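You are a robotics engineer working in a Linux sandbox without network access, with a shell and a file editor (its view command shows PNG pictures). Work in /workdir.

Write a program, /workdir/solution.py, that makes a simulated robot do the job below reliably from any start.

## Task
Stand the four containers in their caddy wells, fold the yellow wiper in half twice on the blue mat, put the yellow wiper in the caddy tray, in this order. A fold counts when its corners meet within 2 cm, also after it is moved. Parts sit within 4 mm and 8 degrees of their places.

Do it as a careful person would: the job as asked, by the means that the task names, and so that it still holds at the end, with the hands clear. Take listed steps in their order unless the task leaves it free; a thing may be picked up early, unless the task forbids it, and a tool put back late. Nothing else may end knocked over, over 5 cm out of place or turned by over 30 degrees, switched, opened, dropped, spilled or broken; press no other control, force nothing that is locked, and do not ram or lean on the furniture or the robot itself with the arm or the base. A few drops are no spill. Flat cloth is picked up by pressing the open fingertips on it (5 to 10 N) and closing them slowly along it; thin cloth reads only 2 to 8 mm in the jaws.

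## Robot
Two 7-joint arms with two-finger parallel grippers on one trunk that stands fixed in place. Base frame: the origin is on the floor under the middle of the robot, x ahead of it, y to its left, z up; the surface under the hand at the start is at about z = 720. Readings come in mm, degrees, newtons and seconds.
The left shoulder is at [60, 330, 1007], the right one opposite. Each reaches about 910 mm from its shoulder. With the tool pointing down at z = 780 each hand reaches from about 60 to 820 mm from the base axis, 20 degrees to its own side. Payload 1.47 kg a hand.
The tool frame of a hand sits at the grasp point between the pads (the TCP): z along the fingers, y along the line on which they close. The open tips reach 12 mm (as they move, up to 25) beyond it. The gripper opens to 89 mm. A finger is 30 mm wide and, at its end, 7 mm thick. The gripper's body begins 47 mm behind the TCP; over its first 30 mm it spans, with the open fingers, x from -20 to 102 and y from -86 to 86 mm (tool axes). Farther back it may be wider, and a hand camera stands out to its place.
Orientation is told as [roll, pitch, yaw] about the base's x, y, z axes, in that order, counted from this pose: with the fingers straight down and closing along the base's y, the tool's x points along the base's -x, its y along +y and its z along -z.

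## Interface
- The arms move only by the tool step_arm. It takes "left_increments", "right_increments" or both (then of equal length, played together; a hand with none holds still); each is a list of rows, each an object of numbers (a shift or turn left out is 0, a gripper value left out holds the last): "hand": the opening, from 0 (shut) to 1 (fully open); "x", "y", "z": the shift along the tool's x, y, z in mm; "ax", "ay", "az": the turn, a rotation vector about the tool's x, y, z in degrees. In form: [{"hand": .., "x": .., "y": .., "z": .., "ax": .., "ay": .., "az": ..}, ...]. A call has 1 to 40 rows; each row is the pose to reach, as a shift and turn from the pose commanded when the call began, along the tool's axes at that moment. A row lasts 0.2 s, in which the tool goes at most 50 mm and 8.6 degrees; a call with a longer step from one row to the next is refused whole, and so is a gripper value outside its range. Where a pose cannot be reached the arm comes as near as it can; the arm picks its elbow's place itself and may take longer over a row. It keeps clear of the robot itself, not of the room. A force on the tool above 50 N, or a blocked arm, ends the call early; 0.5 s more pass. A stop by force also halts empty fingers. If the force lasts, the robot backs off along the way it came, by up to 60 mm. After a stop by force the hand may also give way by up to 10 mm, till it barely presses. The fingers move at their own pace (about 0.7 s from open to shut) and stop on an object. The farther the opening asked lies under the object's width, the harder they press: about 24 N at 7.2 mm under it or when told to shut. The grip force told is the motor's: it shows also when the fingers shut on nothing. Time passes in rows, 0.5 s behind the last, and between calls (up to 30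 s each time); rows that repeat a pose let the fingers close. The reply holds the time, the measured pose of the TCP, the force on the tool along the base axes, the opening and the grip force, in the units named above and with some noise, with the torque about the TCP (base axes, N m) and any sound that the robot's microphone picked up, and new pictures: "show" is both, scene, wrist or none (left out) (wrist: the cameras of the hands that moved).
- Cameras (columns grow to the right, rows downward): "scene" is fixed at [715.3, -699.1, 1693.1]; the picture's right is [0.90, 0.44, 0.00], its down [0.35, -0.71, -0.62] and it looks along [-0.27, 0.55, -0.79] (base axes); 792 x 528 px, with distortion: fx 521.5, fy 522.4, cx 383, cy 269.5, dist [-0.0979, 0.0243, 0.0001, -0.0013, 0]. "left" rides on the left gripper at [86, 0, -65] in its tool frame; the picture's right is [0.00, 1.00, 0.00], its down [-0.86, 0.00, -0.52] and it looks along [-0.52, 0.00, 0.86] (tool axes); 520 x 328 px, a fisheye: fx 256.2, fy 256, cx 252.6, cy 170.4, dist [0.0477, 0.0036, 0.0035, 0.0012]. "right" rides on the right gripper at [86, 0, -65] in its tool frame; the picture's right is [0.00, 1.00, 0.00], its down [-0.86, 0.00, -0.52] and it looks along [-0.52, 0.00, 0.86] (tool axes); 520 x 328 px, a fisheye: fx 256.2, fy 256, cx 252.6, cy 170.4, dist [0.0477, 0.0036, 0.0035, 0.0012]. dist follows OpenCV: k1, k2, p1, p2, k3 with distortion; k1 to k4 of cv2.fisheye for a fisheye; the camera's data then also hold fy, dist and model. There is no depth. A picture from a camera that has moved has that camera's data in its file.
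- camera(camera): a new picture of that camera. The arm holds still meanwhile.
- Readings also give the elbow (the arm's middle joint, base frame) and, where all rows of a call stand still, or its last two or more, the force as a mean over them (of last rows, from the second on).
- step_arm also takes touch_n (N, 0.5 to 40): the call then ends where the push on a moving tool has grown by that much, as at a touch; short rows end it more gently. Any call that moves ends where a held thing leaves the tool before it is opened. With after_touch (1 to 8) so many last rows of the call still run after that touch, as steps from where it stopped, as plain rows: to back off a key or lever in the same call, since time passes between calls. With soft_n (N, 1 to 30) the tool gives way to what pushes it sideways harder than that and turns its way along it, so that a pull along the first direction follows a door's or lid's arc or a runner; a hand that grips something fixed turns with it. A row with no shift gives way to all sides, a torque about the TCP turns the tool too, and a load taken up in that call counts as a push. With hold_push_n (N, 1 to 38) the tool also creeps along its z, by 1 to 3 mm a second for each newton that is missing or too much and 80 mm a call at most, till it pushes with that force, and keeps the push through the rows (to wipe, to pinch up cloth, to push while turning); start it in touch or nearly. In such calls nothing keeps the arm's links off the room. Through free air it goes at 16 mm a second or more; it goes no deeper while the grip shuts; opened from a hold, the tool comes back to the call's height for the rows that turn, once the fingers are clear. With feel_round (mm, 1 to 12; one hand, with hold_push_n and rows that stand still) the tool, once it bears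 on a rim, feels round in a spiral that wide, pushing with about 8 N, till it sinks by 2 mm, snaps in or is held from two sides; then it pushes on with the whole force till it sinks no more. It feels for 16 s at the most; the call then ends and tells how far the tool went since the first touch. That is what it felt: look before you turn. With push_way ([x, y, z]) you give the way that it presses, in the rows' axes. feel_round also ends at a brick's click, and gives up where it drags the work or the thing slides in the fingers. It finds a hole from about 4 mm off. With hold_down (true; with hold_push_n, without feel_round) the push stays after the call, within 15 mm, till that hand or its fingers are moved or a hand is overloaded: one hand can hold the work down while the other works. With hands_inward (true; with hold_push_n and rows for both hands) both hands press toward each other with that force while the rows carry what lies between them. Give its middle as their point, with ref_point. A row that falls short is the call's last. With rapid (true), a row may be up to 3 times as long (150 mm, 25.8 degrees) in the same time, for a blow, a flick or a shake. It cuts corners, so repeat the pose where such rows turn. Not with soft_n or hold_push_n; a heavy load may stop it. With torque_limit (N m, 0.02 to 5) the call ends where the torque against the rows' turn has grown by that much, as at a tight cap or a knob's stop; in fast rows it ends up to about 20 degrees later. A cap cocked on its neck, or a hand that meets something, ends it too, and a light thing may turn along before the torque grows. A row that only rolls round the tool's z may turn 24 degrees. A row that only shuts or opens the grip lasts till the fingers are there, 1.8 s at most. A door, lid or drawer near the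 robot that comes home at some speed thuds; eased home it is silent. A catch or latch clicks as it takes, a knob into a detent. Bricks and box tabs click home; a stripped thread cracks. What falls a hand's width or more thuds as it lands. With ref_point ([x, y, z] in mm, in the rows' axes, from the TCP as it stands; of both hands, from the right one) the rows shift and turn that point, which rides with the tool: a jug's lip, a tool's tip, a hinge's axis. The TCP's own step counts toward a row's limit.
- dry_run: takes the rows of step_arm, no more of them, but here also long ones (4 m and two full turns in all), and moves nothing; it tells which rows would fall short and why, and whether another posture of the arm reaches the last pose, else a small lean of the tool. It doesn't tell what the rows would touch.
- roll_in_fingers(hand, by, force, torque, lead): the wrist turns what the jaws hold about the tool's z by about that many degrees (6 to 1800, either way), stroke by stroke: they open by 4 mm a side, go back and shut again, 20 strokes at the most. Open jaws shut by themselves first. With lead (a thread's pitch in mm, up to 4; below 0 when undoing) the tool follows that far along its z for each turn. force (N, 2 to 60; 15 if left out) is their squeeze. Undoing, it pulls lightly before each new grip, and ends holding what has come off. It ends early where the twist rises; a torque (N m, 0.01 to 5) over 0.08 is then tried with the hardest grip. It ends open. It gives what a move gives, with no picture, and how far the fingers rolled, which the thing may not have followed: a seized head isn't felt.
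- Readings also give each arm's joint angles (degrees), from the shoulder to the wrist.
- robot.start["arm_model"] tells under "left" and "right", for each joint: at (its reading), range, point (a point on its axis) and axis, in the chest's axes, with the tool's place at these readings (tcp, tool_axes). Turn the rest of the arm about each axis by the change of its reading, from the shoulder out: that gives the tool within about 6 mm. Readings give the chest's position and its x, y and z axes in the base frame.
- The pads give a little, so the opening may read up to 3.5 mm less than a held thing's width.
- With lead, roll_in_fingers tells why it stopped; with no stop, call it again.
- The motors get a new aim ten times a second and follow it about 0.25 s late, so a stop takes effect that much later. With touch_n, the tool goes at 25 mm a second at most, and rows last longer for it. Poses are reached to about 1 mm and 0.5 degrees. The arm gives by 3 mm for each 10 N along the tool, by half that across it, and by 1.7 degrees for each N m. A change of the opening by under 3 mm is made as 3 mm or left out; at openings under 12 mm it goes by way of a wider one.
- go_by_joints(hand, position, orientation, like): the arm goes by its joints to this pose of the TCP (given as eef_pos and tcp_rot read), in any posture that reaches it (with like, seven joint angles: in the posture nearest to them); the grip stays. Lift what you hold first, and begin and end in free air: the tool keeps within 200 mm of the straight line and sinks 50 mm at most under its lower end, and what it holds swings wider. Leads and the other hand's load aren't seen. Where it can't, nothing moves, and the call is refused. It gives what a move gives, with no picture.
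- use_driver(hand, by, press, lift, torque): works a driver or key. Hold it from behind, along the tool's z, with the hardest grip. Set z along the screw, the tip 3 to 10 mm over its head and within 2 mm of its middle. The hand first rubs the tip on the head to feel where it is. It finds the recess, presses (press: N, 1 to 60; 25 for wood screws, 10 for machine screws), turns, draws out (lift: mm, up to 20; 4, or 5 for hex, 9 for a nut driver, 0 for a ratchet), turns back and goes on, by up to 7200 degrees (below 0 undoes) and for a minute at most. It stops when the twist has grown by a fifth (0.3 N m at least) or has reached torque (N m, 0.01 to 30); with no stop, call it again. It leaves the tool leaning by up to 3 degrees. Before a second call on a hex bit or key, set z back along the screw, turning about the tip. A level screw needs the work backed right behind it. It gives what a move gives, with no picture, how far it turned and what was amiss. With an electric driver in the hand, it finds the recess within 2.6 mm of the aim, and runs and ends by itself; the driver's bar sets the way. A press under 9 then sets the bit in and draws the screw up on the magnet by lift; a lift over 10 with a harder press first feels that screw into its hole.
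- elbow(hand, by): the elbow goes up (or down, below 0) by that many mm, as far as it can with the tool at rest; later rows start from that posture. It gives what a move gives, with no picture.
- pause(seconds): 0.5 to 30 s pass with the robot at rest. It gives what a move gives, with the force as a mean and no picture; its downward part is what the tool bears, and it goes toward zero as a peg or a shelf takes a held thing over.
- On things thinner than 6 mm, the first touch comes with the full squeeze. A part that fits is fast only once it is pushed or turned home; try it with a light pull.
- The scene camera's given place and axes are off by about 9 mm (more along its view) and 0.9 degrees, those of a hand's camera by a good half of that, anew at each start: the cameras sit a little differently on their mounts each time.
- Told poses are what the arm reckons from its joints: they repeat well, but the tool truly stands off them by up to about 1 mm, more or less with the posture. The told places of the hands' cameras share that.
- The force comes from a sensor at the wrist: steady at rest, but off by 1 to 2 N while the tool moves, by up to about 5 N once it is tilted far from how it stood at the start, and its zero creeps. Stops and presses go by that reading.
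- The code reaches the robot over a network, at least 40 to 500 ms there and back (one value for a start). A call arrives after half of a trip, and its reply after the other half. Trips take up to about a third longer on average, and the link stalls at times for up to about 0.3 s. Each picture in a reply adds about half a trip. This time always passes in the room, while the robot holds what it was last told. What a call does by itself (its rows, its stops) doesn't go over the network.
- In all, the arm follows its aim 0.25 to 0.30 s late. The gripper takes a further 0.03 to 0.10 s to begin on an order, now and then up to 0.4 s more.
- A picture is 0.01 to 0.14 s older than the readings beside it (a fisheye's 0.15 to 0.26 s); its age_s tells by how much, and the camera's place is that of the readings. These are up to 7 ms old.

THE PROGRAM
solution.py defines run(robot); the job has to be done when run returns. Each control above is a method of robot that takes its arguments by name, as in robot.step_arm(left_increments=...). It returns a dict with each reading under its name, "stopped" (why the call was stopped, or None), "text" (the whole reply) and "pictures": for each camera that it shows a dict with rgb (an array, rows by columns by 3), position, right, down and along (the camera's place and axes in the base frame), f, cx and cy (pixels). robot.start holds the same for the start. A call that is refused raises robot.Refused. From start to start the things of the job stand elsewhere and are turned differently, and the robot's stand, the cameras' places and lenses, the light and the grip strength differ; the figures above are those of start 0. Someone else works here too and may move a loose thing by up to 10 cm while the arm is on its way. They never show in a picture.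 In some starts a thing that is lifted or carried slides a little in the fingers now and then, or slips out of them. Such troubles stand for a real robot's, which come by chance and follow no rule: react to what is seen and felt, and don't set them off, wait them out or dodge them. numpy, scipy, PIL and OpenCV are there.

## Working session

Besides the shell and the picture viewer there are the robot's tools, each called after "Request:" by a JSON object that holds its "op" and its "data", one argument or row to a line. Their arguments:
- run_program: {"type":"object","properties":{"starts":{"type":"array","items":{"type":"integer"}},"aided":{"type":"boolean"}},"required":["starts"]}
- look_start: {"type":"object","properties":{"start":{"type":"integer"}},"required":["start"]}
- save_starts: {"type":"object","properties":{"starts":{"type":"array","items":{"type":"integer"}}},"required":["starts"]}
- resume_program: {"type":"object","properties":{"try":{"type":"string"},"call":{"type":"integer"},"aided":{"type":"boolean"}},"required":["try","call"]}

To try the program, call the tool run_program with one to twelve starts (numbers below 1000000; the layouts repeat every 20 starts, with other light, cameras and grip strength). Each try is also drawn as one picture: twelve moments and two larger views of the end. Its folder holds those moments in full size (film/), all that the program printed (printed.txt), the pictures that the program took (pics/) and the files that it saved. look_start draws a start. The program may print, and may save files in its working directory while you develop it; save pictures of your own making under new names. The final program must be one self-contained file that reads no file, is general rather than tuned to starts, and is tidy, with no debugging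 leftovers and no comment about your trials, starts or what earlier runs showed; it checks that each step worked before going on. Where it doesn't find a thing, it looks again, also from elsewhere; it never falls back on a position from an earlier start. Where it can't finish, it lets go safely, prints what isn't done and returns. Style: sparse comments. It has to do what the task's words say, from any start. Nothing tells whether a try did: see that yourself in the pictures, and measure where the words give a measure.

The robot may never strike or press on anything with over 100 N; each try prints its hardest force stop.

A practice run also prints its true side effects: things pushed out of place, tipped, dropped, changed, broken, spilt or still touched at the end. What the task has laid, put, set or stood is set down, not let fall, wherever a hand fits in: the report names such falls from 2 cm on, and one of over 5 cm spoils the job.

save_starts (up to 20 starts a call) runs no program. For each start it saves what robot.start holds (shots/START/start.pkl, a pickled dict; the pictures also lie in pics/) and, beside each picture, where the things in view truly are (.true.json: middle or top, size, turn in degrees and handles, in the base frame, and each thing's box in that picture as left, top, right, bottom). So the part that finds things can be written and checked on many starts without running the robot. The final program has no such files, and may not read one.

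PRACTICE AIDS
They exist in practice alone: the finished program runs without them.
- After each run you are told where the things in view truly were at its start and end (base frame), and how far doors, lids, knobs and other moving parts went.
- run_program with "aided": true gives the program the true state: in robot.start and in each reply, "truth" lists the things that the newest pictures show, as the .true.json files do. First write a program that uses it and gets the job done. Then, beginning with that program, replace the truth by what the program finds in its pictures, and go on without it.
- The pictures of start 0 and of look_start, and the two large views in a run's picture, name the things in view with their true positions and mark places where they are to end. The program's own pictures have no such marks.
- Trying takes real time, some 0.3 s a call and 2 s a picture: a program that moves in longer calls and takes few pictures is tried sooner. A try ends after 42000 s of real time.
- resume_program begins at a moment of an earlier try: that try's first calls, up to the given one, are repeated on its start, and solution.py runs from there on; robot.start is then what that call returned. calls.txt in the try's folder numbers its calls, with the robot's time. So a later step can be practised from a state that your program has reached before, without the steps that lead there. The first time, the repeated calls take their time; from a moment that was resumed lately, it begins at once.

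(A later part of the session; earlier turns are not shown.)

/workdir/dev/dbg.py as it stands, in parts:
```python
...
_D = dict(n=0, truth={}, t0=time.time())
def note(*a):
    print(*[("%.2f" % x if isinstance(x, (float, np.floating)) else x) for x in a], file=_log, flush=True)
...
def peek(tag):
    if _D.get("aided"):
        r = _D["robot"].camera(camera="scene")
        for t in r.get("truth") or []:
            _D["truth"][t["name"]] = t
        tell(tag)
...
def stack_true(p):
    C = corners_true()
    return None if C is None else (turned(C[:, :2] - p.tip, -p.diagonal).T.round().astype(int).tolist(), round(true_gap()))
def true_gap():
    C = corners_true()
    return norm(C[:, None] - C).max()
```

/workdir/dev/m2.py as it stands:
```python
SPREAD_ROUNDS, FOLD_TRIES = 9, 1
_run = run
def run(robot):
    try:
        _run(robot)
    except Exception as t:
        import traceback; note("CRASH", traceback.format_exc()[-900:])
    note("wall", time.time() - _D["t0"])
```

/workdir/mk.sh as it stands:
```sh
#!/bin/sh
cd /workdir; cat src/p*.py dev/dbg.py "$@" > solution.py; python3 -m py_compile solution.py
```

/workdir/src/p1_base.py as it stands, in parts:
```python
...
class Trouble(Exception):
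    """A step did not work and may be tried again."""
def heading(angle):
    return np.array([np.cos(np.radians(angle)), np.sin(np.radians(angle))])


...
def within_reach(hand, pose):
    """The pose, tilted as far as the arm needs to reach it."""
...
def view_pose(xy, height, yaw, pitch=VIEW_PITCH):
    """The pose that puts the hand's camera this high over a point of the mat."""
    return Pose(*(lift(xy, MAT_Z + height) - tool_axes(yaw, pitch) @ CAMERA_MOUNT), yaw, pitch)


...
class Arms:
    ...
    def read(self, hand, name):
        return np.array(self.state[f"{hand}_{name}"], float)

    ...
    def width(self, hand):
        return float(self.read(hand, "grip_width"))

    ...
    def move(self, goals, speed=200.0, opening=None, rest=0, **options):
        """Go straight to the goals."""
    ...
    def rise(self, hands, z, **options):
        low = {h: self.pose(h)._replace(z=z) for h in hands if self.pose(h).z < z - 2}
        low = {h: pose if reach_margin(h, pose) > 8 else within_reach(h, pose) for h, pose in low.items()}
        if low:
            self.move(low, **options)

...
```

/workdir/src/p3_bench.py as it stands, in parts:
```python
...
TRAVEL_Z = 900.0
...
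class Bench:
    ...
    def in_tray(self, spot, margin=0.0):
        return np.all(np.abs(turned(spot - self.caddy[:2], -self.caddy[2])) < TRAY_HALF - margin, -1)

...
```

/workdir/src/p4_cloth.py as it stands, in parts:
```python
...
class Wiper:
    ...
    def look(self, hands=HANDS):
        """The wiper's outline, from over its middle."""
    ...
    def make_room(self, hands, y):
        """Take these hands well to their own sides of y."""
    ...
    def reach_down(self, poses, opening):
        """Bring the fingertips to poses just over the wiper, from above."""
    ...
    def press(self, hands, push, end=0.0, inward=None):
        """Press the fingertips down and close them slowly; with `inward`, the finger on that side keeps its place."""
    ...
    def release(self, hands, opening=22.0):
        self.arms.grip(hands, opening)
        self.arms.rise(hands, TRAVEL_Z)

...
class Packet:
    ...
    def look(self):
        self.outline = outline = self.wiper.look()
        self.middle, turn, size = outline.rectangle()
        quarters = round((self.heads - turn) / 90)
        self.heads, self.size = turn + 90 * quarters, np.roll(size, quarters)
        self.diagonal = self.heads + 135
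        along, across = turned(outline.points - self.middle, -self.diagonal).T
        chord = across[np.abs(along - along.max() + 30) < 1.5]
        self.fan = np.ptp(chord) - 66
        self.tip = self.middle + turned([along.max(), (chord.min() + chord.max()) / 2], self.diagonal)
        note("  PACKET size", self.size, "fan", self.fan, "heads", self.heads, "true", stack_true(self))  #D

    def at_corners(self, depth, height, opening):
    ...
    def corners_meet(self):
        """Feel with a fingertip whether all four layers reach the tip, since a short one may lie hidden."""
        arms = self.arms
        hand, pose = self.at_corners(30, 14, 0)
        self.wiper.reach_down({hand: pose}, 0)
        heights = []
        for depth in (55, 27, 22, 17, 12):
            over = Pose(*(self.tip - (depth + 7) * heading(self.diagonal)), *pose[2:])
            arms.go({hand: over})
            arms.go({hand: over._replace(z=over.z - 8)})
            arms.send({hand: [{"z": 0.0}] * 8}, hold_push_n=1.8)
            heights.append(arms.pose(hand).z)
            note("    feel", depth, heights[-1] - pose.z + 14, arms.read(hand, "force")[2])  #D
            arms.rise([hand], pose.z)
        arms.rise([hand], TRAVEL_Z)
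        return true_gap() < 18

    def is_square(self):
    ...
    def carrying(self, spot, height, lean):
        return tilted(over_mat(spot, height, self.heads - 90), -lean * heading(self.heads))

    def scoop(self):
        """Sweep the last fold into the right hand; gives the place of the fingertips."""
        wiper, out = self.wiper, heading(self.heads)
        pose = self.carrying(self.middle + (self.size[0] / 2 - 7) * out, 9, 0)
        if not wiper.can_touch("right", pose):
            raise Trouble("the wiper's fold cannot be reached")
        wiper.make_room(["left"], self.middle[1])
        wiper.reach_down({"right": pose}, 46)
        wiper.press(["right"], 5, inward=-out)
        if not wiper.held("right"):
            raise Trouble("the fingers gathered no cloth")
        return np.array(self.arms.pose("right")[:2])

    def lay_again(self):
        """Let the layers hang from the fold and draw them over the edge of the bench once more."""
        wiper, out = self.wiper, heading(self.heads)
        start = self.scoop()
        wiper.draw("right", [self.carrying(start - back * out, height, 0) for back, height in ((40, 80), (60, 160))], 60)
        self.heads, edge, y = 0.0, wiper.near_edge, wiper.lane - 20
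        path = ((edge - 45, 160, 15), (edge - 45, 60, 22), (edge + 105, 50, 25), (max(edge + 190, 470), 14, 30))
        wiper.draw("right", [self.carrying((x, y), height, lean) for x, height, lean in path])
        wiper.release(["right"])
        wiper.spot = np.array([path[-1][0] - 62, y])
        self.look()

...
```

View /workdir/dev/m.png

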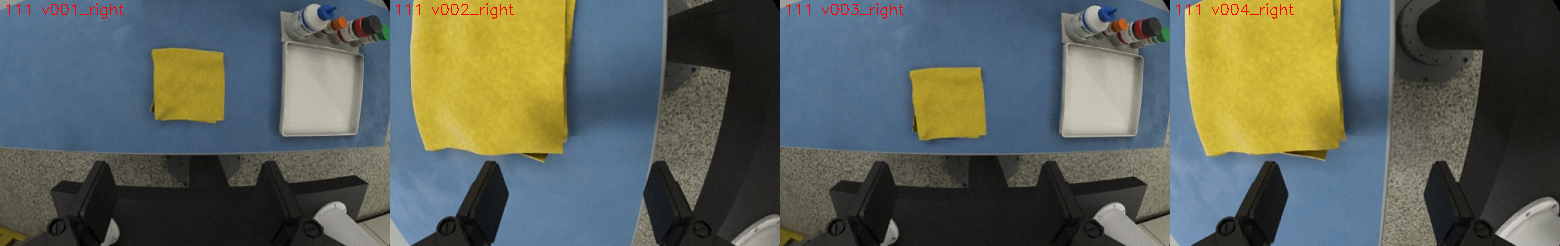

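```bash
cd /workdir && python3 - <<'E'
p='src/p4_cloth.py'; s=open(p).read()
old=s[s.index("        wiper.make_room([\"left\"], self.middle[1])\n        wiper.reach_down({\"right\": pose}, 46)"):s.index("    def lay_again")]
s=s.replace(old,'''        wiper.make_room(["left"], self.middle[1])
        for opening in (46, 38, 52):
            wiper.reach_down({"right": pose}, opening)
            wiper.press(["right"], 5, inward=-out)
            if 3 < self.arms.width("right") < 8.5:
                return np.array(self.arms.pose("right")[:2])
            wiper.release(["right"], 30)
            self.look()
            pose = self.carrying(self.middle + (self.size[0] / 2 - 5) * out, 9, 0)
        raise Trouble("the fingers did not get all layers")

''')
s=s.replace('''"true", stack_true(self))  #D
''','''"true", stack_true(self)); closeups(self)  #D
''')
s=s.replace("""        arms.rise([hand], TRAVEL_Z)
        return true_gap() < 18""","""        arms.rise([hand], TRAVEL_Z)
        peek("probed")  #D
        return true_gap() < 18""")
open(p,'w').write(s)
E
cat >> dev/dbg.py <<'E'
def closeups(p):
    if not p.bench.in_tray(p.middle, -60) and p.fan < 50 and np.all(np.abs(p.size - 148) < 28):
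        for d in (-130, 0, 130):
            p.arms.move({"right": within_reach("right", view_pose(p.tip + d * heading(p.diagonal), 165, p.diagonal + 90))}, rest=2, speed=240)
            p.bench.look("right")
        note("  closeups", _D["n"] - 2)
E
grep -n "press.*right" runs/08[6-9]_*/log.txt runs/09[0-8]_*/log.txt | cut -c1-90 | head -20; ./mk.sh dev/m2.py
```

```text
(no output)
```

Request:
{"op": "run_program", "data": {
  "starts": [1,2,3,7,8,9,12,13],
  "aided": true
}}

```text
start 1: the program ran to its end; ended at 531 s after 263 calls; force stops 0; side effects: none; picture: runs/112_start1/film.png
truly, at the start (base frame, mm): rinse bottle middle [343.0, 126.0, 790.0], turned -60.0 degrees; swab canister middle [566.0, 89.0, 773.0], turned -132.0 degrees; duster can middle [453.0, 232.0, 782.0], turned -147.0 degrees; lens fluid vial middle [318.0, 339.0, 764.0], turned -117.0 degrees; yellow wiper middle [400.0, -111.0, 734.0], its own corners [[453.0, -55.0, 721.0], [497.0, -142.0, 741.0], [294.0, -183.0, 721.0], [370.0, -31.0, 721.0]], 31% lying open; blue mat top [430.0, -80.0, 720.0], turned -90.0 degrees; caddy tray top [370.0, -390.0, 724.0], turned -90.0 degrees; wipe-down caddy middle [406.0, -390.0, 737.0], turned -90.0 degrees; laser line leaflet middle [741.0, -100.0, 853.0], turned 90.0 degrees
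truly, at the end (base frame, mm): rinse bottle middle [511.0, -307.0, 794.0], turned -60.0 degrees; swab canister middle [510.0, -486.0, 777.0], turned -132.0 degrees; duster can middle [510.0, -425.0, 786.0], turned -147.0 degrees; lens fluid vial middle [510.0, -371.0, 768.0], turned -107.0 degrees; yellow wiper middle [361.0, -406.0, 728.0], its own corners [[422.0, -323.0, 726.0], [416.0, -324.0, 731.0], [418.0, -323.0, 733.0], [433.0, -344.0, 728.0]], 27% lying open; blue mat top [430.0, -80.0, 720.0], turned -90.0 degrees; caddy tray top [370.0, -390.0, 724.0], turned -90.0 degrees; wipe-down caddy middle [406.0, -390.0, 737.0], turned -90.0 degrees
Done.

start 2: the program ran to its end; ended at 666 s after 302 calls; force stops 0; side effects: none; picture: runs/112_start2/film.png
truly, at the start (base frame, mm): rinse bottle middle [534.0, 233.0, 790.0], turned 167.0 degrees; swab canister middle [510.0, 351.0, 773.0], turned 172.0 degrees; duster can middle [476.0, 4.0, 782.0], turned 101.0 degrees; lens fluid vial middle [697.0, 252.0, 764.0], turned -51.0 degrees; yellow wiper middle [505.0, -146.0, 736.0], its own corners [[585.0, -83.0, 721.0], [602.0, -179.0, 734.0], [393.0, -183.0, 721.0], [498.0, -63.0, 721.0]], 31% lying open; blue mat top [530.0, -130.0, 720.0], turned -90.0 degrees; caddy tray top [470.0, -440.0, 724.0], turned -90.0 degrees; wipe-down caddy middle [506.0, -440.0, 737.0], turned -90.0 degrees; laser line leaflet middle [841.0, -150.0, 853.0], turned 90.0 degrees
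truly, at the end (base frame, mm): rinse bottle middle [611.0, -359.0, 794.0], turned 168.0 degrees; swab canister middle [611.0, -536.0, 777.0], turned -157.0 degrees; duster can middle [611.0, -477.0, 786.0], turned 101.0 degrees; lens fluid vial middle [610.0, -422.0, 768.0], turned -51.0 degrees; yellow wiper middle [473.0, -6.0, 723.0], its own corners [[316.0, -135.0, 722.0], [332.0, 131.0, 727.0], [628.0, 137.0, 721.0], [601.0, -154.0, 723.0]], 89% lying open; blue mat top [530.0, -130.0, 720.0], turned -90.0 degrees; caddy tray top [470.0, -440.0, 724.0], turned -90.0 degrees; wipe-down caddy middle [506.0, -441.0, 737.0], turned -90.0 degrees
Trying again, since the wiper does not lie flat.
Not done: the wiper does not lie folded in the tray.

start 3: the program ran to its end; ended at 617 s after 367 calls; force stops 0; side effects: wk tube on the floor; picture: runs/112_start3/film.png
truly, at the start (base frame, mm): rinse bottle middle [569.0, 283.0, 790.0], turned 109.0 degrees; swab canister middle [333.0, 131.0, 773.0], turned -21.0 degrees; duster can middle [370.0, 259.0, 782.0], turned 65.0 degrees; lens fluid vial middle [484.0, 249.0, 764.0], turned -131.0 degrees; yellow wiper middle [445.0, -79.0, 733.0], its own corners [[469.0, -35.0, 721.0], [539.0, -48.0, 736.0], [379.0, -173.0, 722.0], [384.0, -20.0, 721.0]], 29% lying open; blue mat top [480.0, -80.0, 720.0], turned -90.0 degrees; caddy tray top [420.0, -390.0, 724.0], turned -90.0 degrees; wipe-down caddy middle [456.0, -390.0, 737.0], turned -90.0 degrees; laser line leaflet middle [791.0, -100.0, 853.0], turned 90.0 degrees
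truly, at the end (base frame, mm): rinse bottle middle [562.0, -310.0, 794.0], turned 109.0 degrees; duster can middle [564.0, -428.0, 786.0], turned 60.0 degrees; lens fluid vial middle [563.0, -372.0, 768.0], turned -91.0 degrees; yellow wiper middle [445.0, -79.0, 733.0], its own corners [[469.0, -35.0, 721.0], [539.0, -48.0, 736.0], [379.0, -173.0, 722.0], [384.0, -20.0, 721.0]], 29% lying open; blue mat top [480.0, -80.0, 720.0], turned -90.0 degrees; caddy tray top [423.0, -393.0, 724.0], turned -89.0 degrees; wipe-down caddy middle [459.0, -393.0, 737.0], turned -89.0 degrees
Not done: the swab canister does not stand in its well; the wiper does not lie folded in the tray.

start 7: the program ran to its end; ended at 825 s after 509 calls; force stops 0; side effects: none; picture: runs/112_start7/film.png
truly, at the start (base frame, mm): rinse bottle middle [607.0, 231.0, 790.0], turned -11.0 degrees; swab canister middle [372.0, 426.0, 773.0], turned -63.0 degrees; duster can middle [385.0, 156.0, 782.0], turned -163.0 degrees; lens fluid vial middle [570.0, 149.0, 764.0], turned 13.0 degrees; yellow wiper middle [453.0, -56.0, 735.0], its own corners [[494.0, -26.0, 721.0], [547.0, -91.0, 743.0], [344.0, -120.0, 721.0], [435.0, 29.0, 721.0]], 31% lying open; blue mat top [480.0, -30.0, 720.0], turned -90.0 degrees; caddy tray top [420.0, -340.0, 724.0], turned -90.0 degrees; wipe-down caddy middle [456.0, -340.0, 737.0], turned -90.0 degrees
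truly, at the end (base frame, mm): rinse bottle middle [560.0, -257.0, 794.0], turned -54.0 degrees; swab canister middle [559.0, -436.0, 777.0], turned -63.0 degrees; duster can middle [560.0, -377.0, 786.0], turned -163.0 degrees; lens fluid vial middle [560.0, -320.0, 768.0], turned 3.0 degrees; yellow wiper middle [413.0, -18.0, 724.0], its own corners [[387.0, 73.0, 721.0], [332.0, 56.0, 721.0], [332.0, 55.0, 729.0], [358.0, 55.0, 724.0]], 30% lying open; blue mat top [480.0, -30.0, 720.0], turned -90.0 degrees; caddy tray top [420.0, -340.0, 724.0], turned -90.0 degrees; wipe-down caddy middle [456.0, -340.0, 737.0], turned -90.0 degrees
Not done: the wiper does not lie folded in the tray.

start 8: the program ran to its end; ended at 582 s after 304 calls; force stops 0; side effects: none; picture: runs/112_start8/film.png
truly, at the start (base frame, mm): rinse bottle middle [385.0, 395.0, 790.0], turned 132.0 degrees; swab canister middle [558.0, 196.0, 773.0], turned -23.0 degrees; duster can middle [613.0, 354.0, 782.0], turned -7.0 degrees; lens fluid vial middle [450.0, 501.0, 764.0], turned -173.0 degrees; yellow wiper middle [450.0, 49.0, 735.0], its own corners [[500.0, 98.0, 721.0], [548.0, 21.0, 739.0], [340.0, -13.0, 721.0], [441.0, 128.0, 721.0]], 30% lying open; blue mat top [430.0, 20.0, 720.0], turned -90.0 degrees; caddy tray top [370.0, -290.0, 724.0], turned -90.0 degrees; laser line leaflet middle [741.0, 0.0, 853.0], turned 90.0 degrees; wipe-down caddy middle [406.0, -290.0, 737.0], turned -90.0 degrees
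truly, at the end (base frame, mm): rinse bottle middle [509.0, -208.0, 794.0], turned 132.0 degrees; swab canister middle [510.0, -385.0, 777.0], turned -25.0 degrees; duster can middle [509.0, -326.0, 786.0], turned -27.0 degrees; lens fluid vial middle [509.0, -268.0, 768.0], turned -173.0 degrees; yellow wiper middle [410.0, 20.0, 728.0], its own corners [[346.0, 85.0, 721.0], [318.0, 57.0, 721.0], [309.0, 32.0, 721.0], [356.0, 107.0, 722.0]], 28% lying open; blue mat top [430.0, 20.0, 720.0], turned -90.0 degrees; caddy tray top [370.0, -290.0, 724.0], turned -90.0 degrees; wipe-down caddy middle [406.0, -290.0, 737.0], turned -90.0 degrees
Not done: the wiper does not lie folded in the tray.

start 9: the program ran to its end; ended at 805 s after 473 calls; force stops 0; side effects: none; picture: runs/112_start9/film.png
truly, at the start (base frame, mm): rinse bottle middle [328.0, 243.0, 790.0], turned 29.0 degrees; swab canister middle [602.0, 323.0, 773.0], turned 162.0 degrees; duster can middle [406.0, 232.0, 782.0], turned -95.0 degrees; lens fluid vial middle [314.0, 409.0, 764.0], turned 160.0 degrees; yellow wiper middle [424.0, 18.0, 734.0], its own corners [[455.0, 95.0, 721.0], [523.0, 17.0, 737.0], [347.0, -81.0, 721.0], [370.0, 85.0, 721.0]], 31% lying open; blue mat top [480.0, 20.0, 720.0], turned -90.0 degrees; caddy tray top [420.0, -290.0, 724.0], turned -90.0 degrees; wipe-down caddy middle [456.0, -290.0, 737.0], turned -90.0 degrees; laser line leaflet middle [791.0, 0.0, 853.0], turned 90.0 degrees
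truly, at the end (base frame, mm): rinse bottle middle [559.0, -208.0, 794.0], turned 29.0 degrees; swab canister middle [560.0, -386.0, 777.0], turned 163.0 degrees; duster can middle [560.0, -327.0, 786.0], turned -34.0 degrees; lens fluid vial middle [560.0, -272.0, 768.0], turned -64.0 degrees; yellow wiper middle [411.0, 34.0, 726.0], its own corners [[336.0, 107.0, 722.0], [321.0, 91.0, 721.0], [363.0, 106.0, 736.0], [343.0, 93.0, 727.0]], 26% lying open; blue mat top [480.0, 20.0, 720.0], turned -90.0 degrees; caddy tray top [420.0, -290.0, 724.0], turned -90.0 degrees; wipe-down caddy middle [456.0, -290.0, 737.0], turned -90.0 degrees
Not done: the wiper does not lie folded in the tray.

start 12: the program ran to its end; ended at 618 s after 325 calls; force stops 0; side effects: none; picture: runs/112_start12/film.png
truly, at the start (base frame, mm): rinse bottle middle [627.0, 77.0, 790.0], turned -165.0 degrees; swab canister middle [665.0, 244.0, 773.0], turned -160.0 degrees; duster can middle [514.0, 211.0, 782.0], turned -150.0 degrees; lens fluid vial middle [526.0, 380.0, 764.0], turned -162.0 degrees; yellow wiper middle [501.0, -25.0, 735.0], its own corners [[545.0, 47.0, 721.0], [588.0, -50.0, 729.0], [402.0, -99.0, 722.0], [487.0, 52.0, 722.0]], 29% lying open; blue mat top [580.0, -80.0, 720.0], turned -90.0 degrees; caddy tray top [520.0, -390.0, 724.0], turned -90.0 degrees; wipe-down caddy middle [556.0, -390.0, 737.0], turned -90.0 degrees
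truly, at the end (base frame, mm): rinse bottle middle [660.0, -309.0, 794.0], turned -166.0 degrees; swab canister middle [660.0, -486.0, 777.0], turned -161.0 degrees; duster can middle [660.0, -426.0, 786.0], turned -149.0 degrees; lens fluid vial middle [661.0, -371.0, 768.0], turned -152.0 degrees; yellow wiper middle [505.0, -19.0, 729.0], its own corners [[455.0, 58.0, 728.0], [410.0, 22.0, 721.0], [410.0, -15.0, 735.0], [476.0, 71.0, 721.0]], 27% lying open; blue mat top [580.0, -80.0, 720.0], turned -90.0 degrees; caddy tray top [520.0, -390.0, 724.0], turned -90.0 degrees; wipe-down caddy middle [556.0, -390.0, 737.0], turned -90.0 degrees
Not done: the wiper does not lie folded in the tray.

start 13: the program ran to its end; ended at 343 s after 241 calls; force stops 0; side effects: none; picture: runs/112_start13/film.png
truly, at the start (base frame, mm): rinse bottle middle [541.0, 324.0, 790.0], turned 76.0 degrees; swab canister middle [665.0, 438.0, 773.0], turned 163.0 degrees; duster can middle [573.0, 107.0, 782.0], turned 47.0 degrees; lens fluid vial middle [525.0, 190.0, 764.0], turned 122.0 degrees; yellow wiper middle [642.0, -35.0, 736.0], its own corners [[656.0, 39.0, 721.0], [734.0, -16.0, 743.0], [582.0, -142.0, 721.0], [589.0, 25.0, 721.0]], 29% lying open; blue mat top [630.0, -30.0, 720.0], turned -90.0 degrees; caddy tray top [570.0, -340.0, 724.0], turned -90.0 degrees; wipe-down caddy middle [606.0, -340.0, 737.0], turned -90.0 degrees
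truly, at the end (base frame, mm): rinse bottle middle [710.0, -258.0, 794.0], turned 139.0 degrees; swab canister middle [579.0, -272.0, 740.0], turned 109.0 degrees; duster can middle [710.0, -377.0, 786.0], turned 47.0 degrees; lens fluid vial middle [710.0, -321.0, 768.0], turned 131.0 degrees; yellow wiper middle [642.0, -35.0, 736.0], its own corners [[656.0, 39.0, 721.0], [734.0, -16.0, 743.0], [582.0, -142.0, 721.0], [589.0, 25.0, 721.0]], 29% lying open; blue mat top [630.0, -30.0, 720.0], turned -90.0 degrees; caddy tray top [570.0, -340.0, 724.0], turned -90.0 degrees; wipe-down caddy middle [606.0, -340.0, 737.0], turned -90.0 degrees
Not done: the swab canister does not stand in its well; the wiper does not lie folded in the tray.
```

```bash
cd /workdir && ls && wc -l src/*.py solution.py && ls runs | tail -12 && cat mk.sh && cat dev/m2.py
```

```text
__pycache__
dev
mk.sh
pics
runs
shots
solution.py
src
start0
   271 src/p1_base.py
   371 src/p2_vision.py
   521 src/p3_bench.py
   652 src/p4_cloth.py
  1909 solution.py
  3724 total
108_start4
109_start4
110_start4
111_start4
112_start1
112_start12
112_start13
112_start2
112_start3
112_start7
112_start8
112_start9
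#!/bin/sh
cd /workdir; cat src/p*.py dev/dbg.py "$@" > solution.py; python3 -m py_compile solution.py
SPREAD_ROUNDS, FOLD_TRIES = 9, 1
_run = run
def run(robot):
    try:
        _run(robot)
    except Exception as t:
        import traceback; note("CRASH", traceback.format_exc()[-900:])
    note("wall", time.time() - _D["t0"])
```

```bash
cd /workdir && cat src/p1_base.py && cat dev/dbg.py
```

```text
"""Stand four containers in their wells, fold the wiper twice and put it in the tray.

Lengths are in mm, angles in degrees, all in the base frame.
"""
import itertools
from collections import namedtuple

import cv2
import numpy as np
from scipy import ndimage
from scipy.optimize import least_squares
from scipy.spatial.transform import Rotation

HANDS = ("left", "right")
SIDE = {"left": 1, "right": -1}
SHOULDER = {"left": np.array([60.0, 330.0, 1007.0]), "right": np.array([60.0, -330.0, 1007.0])}
ARM_SPAN, WRIST_BACK, WRIST_SIDE = 649.0, 247.0, 76.0
CAMERA_MOUNT = np.array([86.0, 0.0, -65.0])
JAW_SPAN, FINGERTIP = 89.0, 24.0
MAT_Z, MAT_DEPTH = 720.0, 410.0
VIEW_PITCH = 19.0

# A tool pose: yaw 0 has the camera on the robot's side, pitch tips the fingers toward the camera, roll sideways.
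Pose = namedtuple("Pose", "x y z yaw pitch roll", defaults=(0.0, 0.0))


class Trouble(Exception):
    """A step did not work and may be tried again."""


def heading(angle):
    return np.array([np.cos(np.radians(angle)), np.sin(np.radians(angle))])


def bearing(v):
    return np.degrees(np.arctan2(v[1], v[0]))


def wrap(angle, period=360.0):
    return (angle + period / 2) % period - period / 2


def norm(v):
    return np.linalg.norm(v, axis=-1)


def unit(v):
    return v / max(norm(v), 1e-9)


def lift(xy, z):
    xy = np.asarray(xy, float)
    return np.concatenate([xy, np.broadcast_to(z, xy.shape[:-1])[..., None]], -1)


def tool_axes(yaw, pitch=0.0, roll=0.0):
    return Rotation.from_euler("xyz", [roll, pitch, yaw], degrees=True).as_matrix() @ np.diag([-1.0, 1.0, -1.0])


def turn_of(step):
    """At most how far the tool turns in a step from one pose to another."""
    return np.hypot(np.abs(step[..., 3]) + np.abs(step[..., 5]), step[..., 4])


def azimuth(hand, xy):
    return bearing(np.asarray(xy[:2]) - SHOULDER[hand][:2])


def wrist_turn(hand, pose):
    """Turn of the last joint from its middle, which has the camera pointing away from the shoulder."""
    return wrap(pose.yaw - azimuth(hand, pose) - 180)


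def wound(hand, pose):
    """The pose, its yaw counted the way round that keeps the wrist off its stops."""
    return pose._replace(yaw=azimuth(hand, pose) + 180 + wrist_turn(hand, pose))


def arm_span(hand, pose):
    """The distance from the shoulder to the wrist."""
    along = tool_axes(*pose[3:])[:, 2]
    q = np.array(pose[:3]) - WRIST_BACK * along - SHOULDER[hand]
    return np.hypot(q @ along, norm(q - (q @ along) * along) - WRIST_SIDE)


def reach_margin(hand, pose):
    return min(ARM_SPAN - arm_span(hand, pose), arm_span(hand, pose) - 170)


def reachable(hand, pose, margin=12.0, turn=155.0):
    return reach_margin(hand, pose) > margin and abs(wrist_turn(hand, pose)) < turn


def fingertips(pose):
    return pose[:3] + FINGERTIP * tool_axes(*pose[3:])[:, 2]


def tilted(pose, tilt):
    """The pose, tilted about the fingertips so that they point this way (degrees along x and y)."""
    axes = Rotation.from_rotvec([tilt[1], -tilt[0], 0], degrees=True).as_matrix() @ tool_axes(*pose[3:])
    roll, pitch, yaw = Rotation.from_matrix(axes * [-1, 1, -1]).as_euler("xyz", degrees=True)
    return Pose(*(fingertips(pose) - FINGERTIP * axes[:, 2]), pose.yaw + wrap(yaw - pose.yaw), pitch, roll)


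def over_mat(xy, height, yaw):
    """The upright pose that has the fingertips this high over the mat."""
    return Pose(xy[0], xy[1], MAT_Z + FINGERTIP + height, yaw)


def within_reach(hand, pose):
    """The pose, tilted as far as the arm needs to reach it."""
    for tilt in np.arange(0, 36, 1.0) * np.sign(arm_span(hand, pose) - ARM_SPAN / 2):
        found = tilted(pose, tilt * heading(azimuth(hand, pose)))
        if 205 < arm_span(hand, found) < ARM_SPAN - 15:
            break
    return found


def view_pose(xy, height, yaw, pitch=VIEW_PITCH):
    """The pose that puts the hand's camera this high over a point of the mat."""
    return Pose(*(lift(xy, MAT_Z + height) - tool_axes(yaw, pitch) @ CAMERA_MOUNT), yaw, pitch)


class View:
    """A fisheye picture with its camera; `mount` corrects the camera's told place and axes."""

    def __init__(self, picture, mount=np.zeros(6)):
        self.picture = picture
        self.rgb = np.asarray(picture["rgb"], np.float32)
        self.remount(mount)

    def remount(self, mount):
        told = np.array([self.picture[k] for k in ("right", "down", "along")], float).T
        self.origin = np.array(self.picture["position"], float) + told @ mount[:3]
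        self.axes = told @ Rotation.from_rotvec(mount[3:], degrees=True).as_matrix()

    def _radius(self, t):
        k, s = self.picture["dist"], t * t
        return t * (1 + s * (k[0] + s * (k[1] + s * (k[2] + s * k[3]))))

    def project(self, points):
        c, q = self.picture, (np.asarray(points, float) - self.origin) @ self.axes
        r = np.maximum(np.hypot(q[..., 0], q[..., 1]), 1e-9)
        scale = self._radius(np.arctan2(r, q[..., 2])) / r
        return q[..., :2] * scale[..., None] * [c["f"], c["fy"]] + [c["cx"], c["cy"]]

    def rays(self, pixels):
        c = self.picture
        q = (np.asarray(pixels, float) - [c["cx"], c["cy"]]) / [c["f"], c["fy"]]
        r = np.maximum(norm(q), 1e-9)
        grid = np.linspace(0, 1.5, 600)
        t = np.interp(r, self._radius(grid), grid)
        return lift(q * (np.sin(t) / r)[..., None], np.cos(t)) @ self.axes.T

    def on_plane(self, pixels, z):
        d = self.rays(pixels)
        return self.origin[:2] + d[..., :2] * ((z - self.origin[2]) / np.minimum(d[..., 2], -1e-3))[..., None]

    def sees(self, points, border):
        uv = self.project(points)
        return np.all((uv > border) & (uv < np.array(self.rgb.shape[1::-1]) - border), -1)

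    def sample(self, image, points):
        """The image's values at these points of the room, zero outside the picture."""
        uv = self.project(points)
        count = uv.size // 2
        padded = np.zeros((-(-count // 512) * 512, 2), np.float32)
        padded[:count] = uv.reshape(-1, 2)
        out = cv2.remap(image, padded.reshape(-1, 512, 2), None, cv2.INTER_LINEAR)
        return out.reshape((-1,) + image.shape[2:])[:count].reshape(uv.shape[:-1] + image.shape[2:])


class Arms:
    """Straight moves in the base frame, for one hand or both."""

    def __init__(self, robot):
        self.robot = robot
        self.state = robot.start

    def read(self, hand, name):
        return np.array(self.state[f"{hand}_{name}"], float)

    def frame(self, hand):
        roll, pitch, yaw = self.read(hand, "tcp_rot")
        return self.read(hand, "eef_pos"), tool_axes(yaw, pitch, roll)

    def pose(self, hand):
        """The measured pose, its yaw counted the way that the wrist is wound."""
        position, (roll, pitch, yaw) = self.read(hand, "eef_pos"), self.read(hand, "tcp_rot")
        wound = azimuth(hand, position) + 180 + SIDE[hand] * self.read(hand, "joint angles")[6]
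        return Pose(*position, wound + wrap(yaw - wound), pitch, roll)

    def width(self, hand):
        return float(self.read(hand, "grip_width"))

    def rows(self, hand, poses, opening=None):
        position, axes = self.frame(hand)
        rows = []
        for pose in poses:
            shift = axes.T @ (np.array(pose[:3]) - position)
            turn = Rotation.from_matrix(axes.T @ tool_axes(*pose[3:])).as_rotvec(degrees=True)
            rows.append(dict(zip(("x", "y", "z", "ax", "ay", "az"), map(float, [*shift, *turn]))))
            if opening is not None:
                rows[-1]["hand"] = float(np.clip(opening / JAW_SPAN, 0, 1))
        return rows

    def send(self, rows, **options):
        try:
            self.state = self.robot.step_arm(**{f"{h}_increments": r for h, r in rows.items()}, **options)
        except self.robot.Refused as refusal:
            raise Trouble(f"a move was refused ({refusal})") from refusal
        short(self)  #D
        return self.state["stopped"]

    def play(self, tracks, opening=None, **options):
        """Pass through these poses, one a row, with rows put in where a step is too long."""
        paths = np.array([[self.pose(h), *track] for h, track in tracks.items()])
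        paths[..., 3] = np.unwrap(paths[..., 3], period=360)
        steps = np.diff(paths, axis=1)
        parts = 1 + np.maximum(norm(steps[..., :3]) / 49.5, turn_of(steps) / 8.4).max(0).astype(int)
        paths = paths[:, :1] + np.cumsum(np.repeat(steps / parts[:, None], parts, 1), 1)
        for first in range(0, paths.shape[1], 40):
            stopped = self.send({h: self.rows(h, p[first:first + 40], opening) for h, p in zip(tracks, paths)}, **options)
            if stopped:
                return stopped
        return None

    def move(self, goals, speed=200.0, opening=None, rest=0, **options):
        """Go straight to the goals."""
        legs, steps = {}, 1
        for hand, goal in goals.items():
            legs[hand] = start, end = np.array([self.pose(hand), wound(hand, goal)])
            steps = max(steps, norm(end[:3] - start[:3]) / (0.2 * speed), turn_of(end - start) / 8)
        shares = np.r_[np.linspace(0, 1, int(np.ceil(steps)) + 1)[1:], np.ones(rest)]
        return self.play({h: [Pose(*(a + (b - a) * s)) for s in shares] for h, (a, b) in legs.items()},
                         opening, **options)

    def go(self, goals, **options):
        stopped = self.move(goals, **options)
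        short = [h for h, goal in goals.items() if norm(self.read(h, "eef_pos") - goal[:3]) > 8]
        if stopped or short:
            raise Trouble(f"a move ended early ({stopped or 'out of reach'})")

    def rise(self, hands, z, **options):
        low = {h: self.pose(h)._replace(z=z) for h in hands if self.pose(h).z < z - 2}
        low = {h: pose if reach_margin(h, pose) > 8 else within_reach(h, pose) for h, pose in low.items()}
        if low:
            self.move(low, **options)

    def grip(self, hands, opening):
        return self.send({h: [{"hand": float(np.clip(opening / JAW_SPAN, 0, 1))}] for h in hands})

    def feel_down(self, hand, z, force=4.0, speed=12.0):
        """Lower the hand to z or to a touch; tells whether it touched."""
        return bool(self.move({hand: self.pose(hand)._replace(z=z)}, speed=speed, touch_n=force))

    def park(self, hands):
        """Bring the hands to their own sides, with the elbows up."""
        homes = {h: Pose(380.0, 550.0 if h == "left" else -480.0, 1020.0, 180.0) for h in hands}
        away = [h for h in hands if norm(self.read(h, "eef_pos") - homes[h][:3]) > 10]
        self.rise(away, 930.0)
        if away:
            self.move({h: homes[h] for h in away}, speed=240)
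        for hand in away:
            if abs(self.read(hand, "joint angles")[2]) > 35 or norm(self.read(hand, "eef_pos") - homes[hand][:3]) > 10:
                like = [-SIDE[hand] * azimuth(hand, homes[hand]), -20, 0, 125, 0, 75, 0]
                try:
                    self.state = self.robot.go_by_joints(hand=hand, position=list(homes[hand][:3]),
                                                         orientation=[0, 0, 180], like=[float(a) for a in like])
                except self.robot.Refused:
                    pass


import pickle, time
np.set_printoptions(precision=1, suppress=True, linewidth=200)
_log = open("log.txt", "w")
_D = dict(n=0, truth={}, t0=time.time())
def note(*a):
    print(*[("%.2f" % x if isinstance(x, (float, np.floating)) else x) for x in a], file=_log, flush=True)
def keep(hand, reply, mount):
    _D["n"] += 1
    for t in reply.get("truth") or []:
        _D["truth"][t["name"]] = t
    pickle.dump((reply["pictures"][hand], mount, reply.get("truth")), open("v%03d_%s.pkl" % (_D["n"], hand), "wb"))
def off(c, spot):
    t = _D["truth"].get(c.name)
    return "v%d" % _D["n"], (np.round(spot - t["centre"][:2], 1).tolist() if t else None)
def corners_true():
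    t = _D["truth"].get("yellow wiper")
    return np.array(t["own_corners"]) if t else None
def tell(tag):
    C = corners_true()
    if C is not None:
        note("  T", tag, str(C.astype(int).tolist()).replace(" ", ""), "d", str(np.r_[norm(C - np.roll(C, -1, 0)), norm(C[:2] - C[2:])].round().astype(int).tolist()).replace(" ", ""), _D["truth"]["yellow wiper"]["lies_open"])
def peek(tag):
    if _D.get("aided"):
        r = _D["robot"].camera(camera="scene")
        for t in r.get("truth") or []:
            _D["truth"][t["name"]] = t
        tell(tag)
_look = Bench.look
def _look2(self, hand):
    _D["robot"], _D["aided"] = self.robot, "truth" in self.robot.start
    _D["view"] = _look(self, hand)
    return _D["view"]
Bench.look = _look2
def show(o):
    import sys; tag = sys._getframe(2).f_code.co_name; tag = sys._getframe(3).f_code.co_name if tag == 'look' else tag
    v = _D["view"]; c = o.middle; H = 225
    im = np.ascontiguousarray(v.sample(v.rgb, lift(plane_grid(c, H, 1.0), 722))[::-1, ::-1, ::-1]).astype(np.uint8)
    px = lambda p: (int(round(H - (p[1] - c[1]))), int(round(H - (p[0] - c[0]))))
    for k in o.corners():
        cv2.putText(im, "%d" % (k.quality * 100), px(k.tip - 16 * k.legs.sum(0) + [-5, 10]), 0, .5, (255, 255, 255), 1)
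    C = corners_true()
    for i, p in enumerate(C if C is not None else []):
        cv2.circle(im, px(p), 2, (0, 0, 255), -1); cv2.putText(im, str(i), px(p + [3, -3, 0]), 0, .5, (0, 0, 255), 1)
    cv2.putText(im, "v%d %s (%d,%d)" % (_D["n"], tag, *c), (3, 16), 0, .55, (0, 255, 0), 2)
    cv2.imwrite("c%03d.png" % _D["n"], im)
    tell("v%d %s" % (_D["n"], tag))
def save_bench(b):
    pickle.dump((b.mounts, b.middle, b.caddy, b.heap), open("bench.pkl", "wb"))
def load_bench(robot, path):
    b = Bench(robot)
    b.arms.state = robot.pause(seconds=0.5)
    b.mounts, b.middle, b.caddy, b.heap = pickle.load(open(path, "rb"))
    b.seated = set(CONTAINERS)
    _D["robot"], _D["aided"] = robot, "truth" in robot.start
    return b
def pairs_true(tag):
    C = corners_true()
    if C is not None:
        note("  P", tag, {"%d%d" % (i, j): (C[i] - C[j]).astype(int).tolist() for i in range(4) for j in range(i) if norm(C[i] - C[j]) < 70})
def dump(arms, tag=""):
    note("  DUMP", tag, arms.state["stopped"], [l for l in arms.state["text"].split("\n") if not l.startswith(("left_", "right_", "chest", "t:", "left joints", "right joints"))])
    for h in HANDS:
        note("    ", h, np.array(arms.pose(h)), arms.read(h, "joint angles"), arms.read(h, "elbow"), arms.width(h))
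def pick_case(cases, first):
    import os
    case = cases[int(os.path.basename(os.getcwd())[:3]) - first]
    note("case", case)
    return case
def short(arms):
    for l in arms.state["text"].split("\n"):
        if "out of reach" in l or "left the tool" in l or "blocked" in l:
            note("  SHORT", l.replace("out of reach, approached as far as the arm can", "")[:150], [np.round(arms.pose(h)).astype(int).tolist() for h in HANDS], "t", arms.state["t"])
def stack_true(p):
    C = corners_true()
    return None if C is None else (turned(C[:, :2] - p.tip, -p.diagonal).T.round().astype(int).tolist(), round(true_gap()))
def true_gap():
    C = corners_true()
    return norm(C[:, None] - C).max()
def closeups(p):
    if not p.bench.in_tray(p.middle, -60) and p.fan < 50 and np.all(np.abs(p.size - 148) < 28):
        for d in (-130, 0, 130):
            p.arms.move({"right": within_reach("right", view_pose(p.tip + d * heading(p.diagonal), 165, p.diagonal + 90))}, rest=2, speed=240)
            p.bench.look("right")
        note("  closeups", _D["n"] - 2)
```

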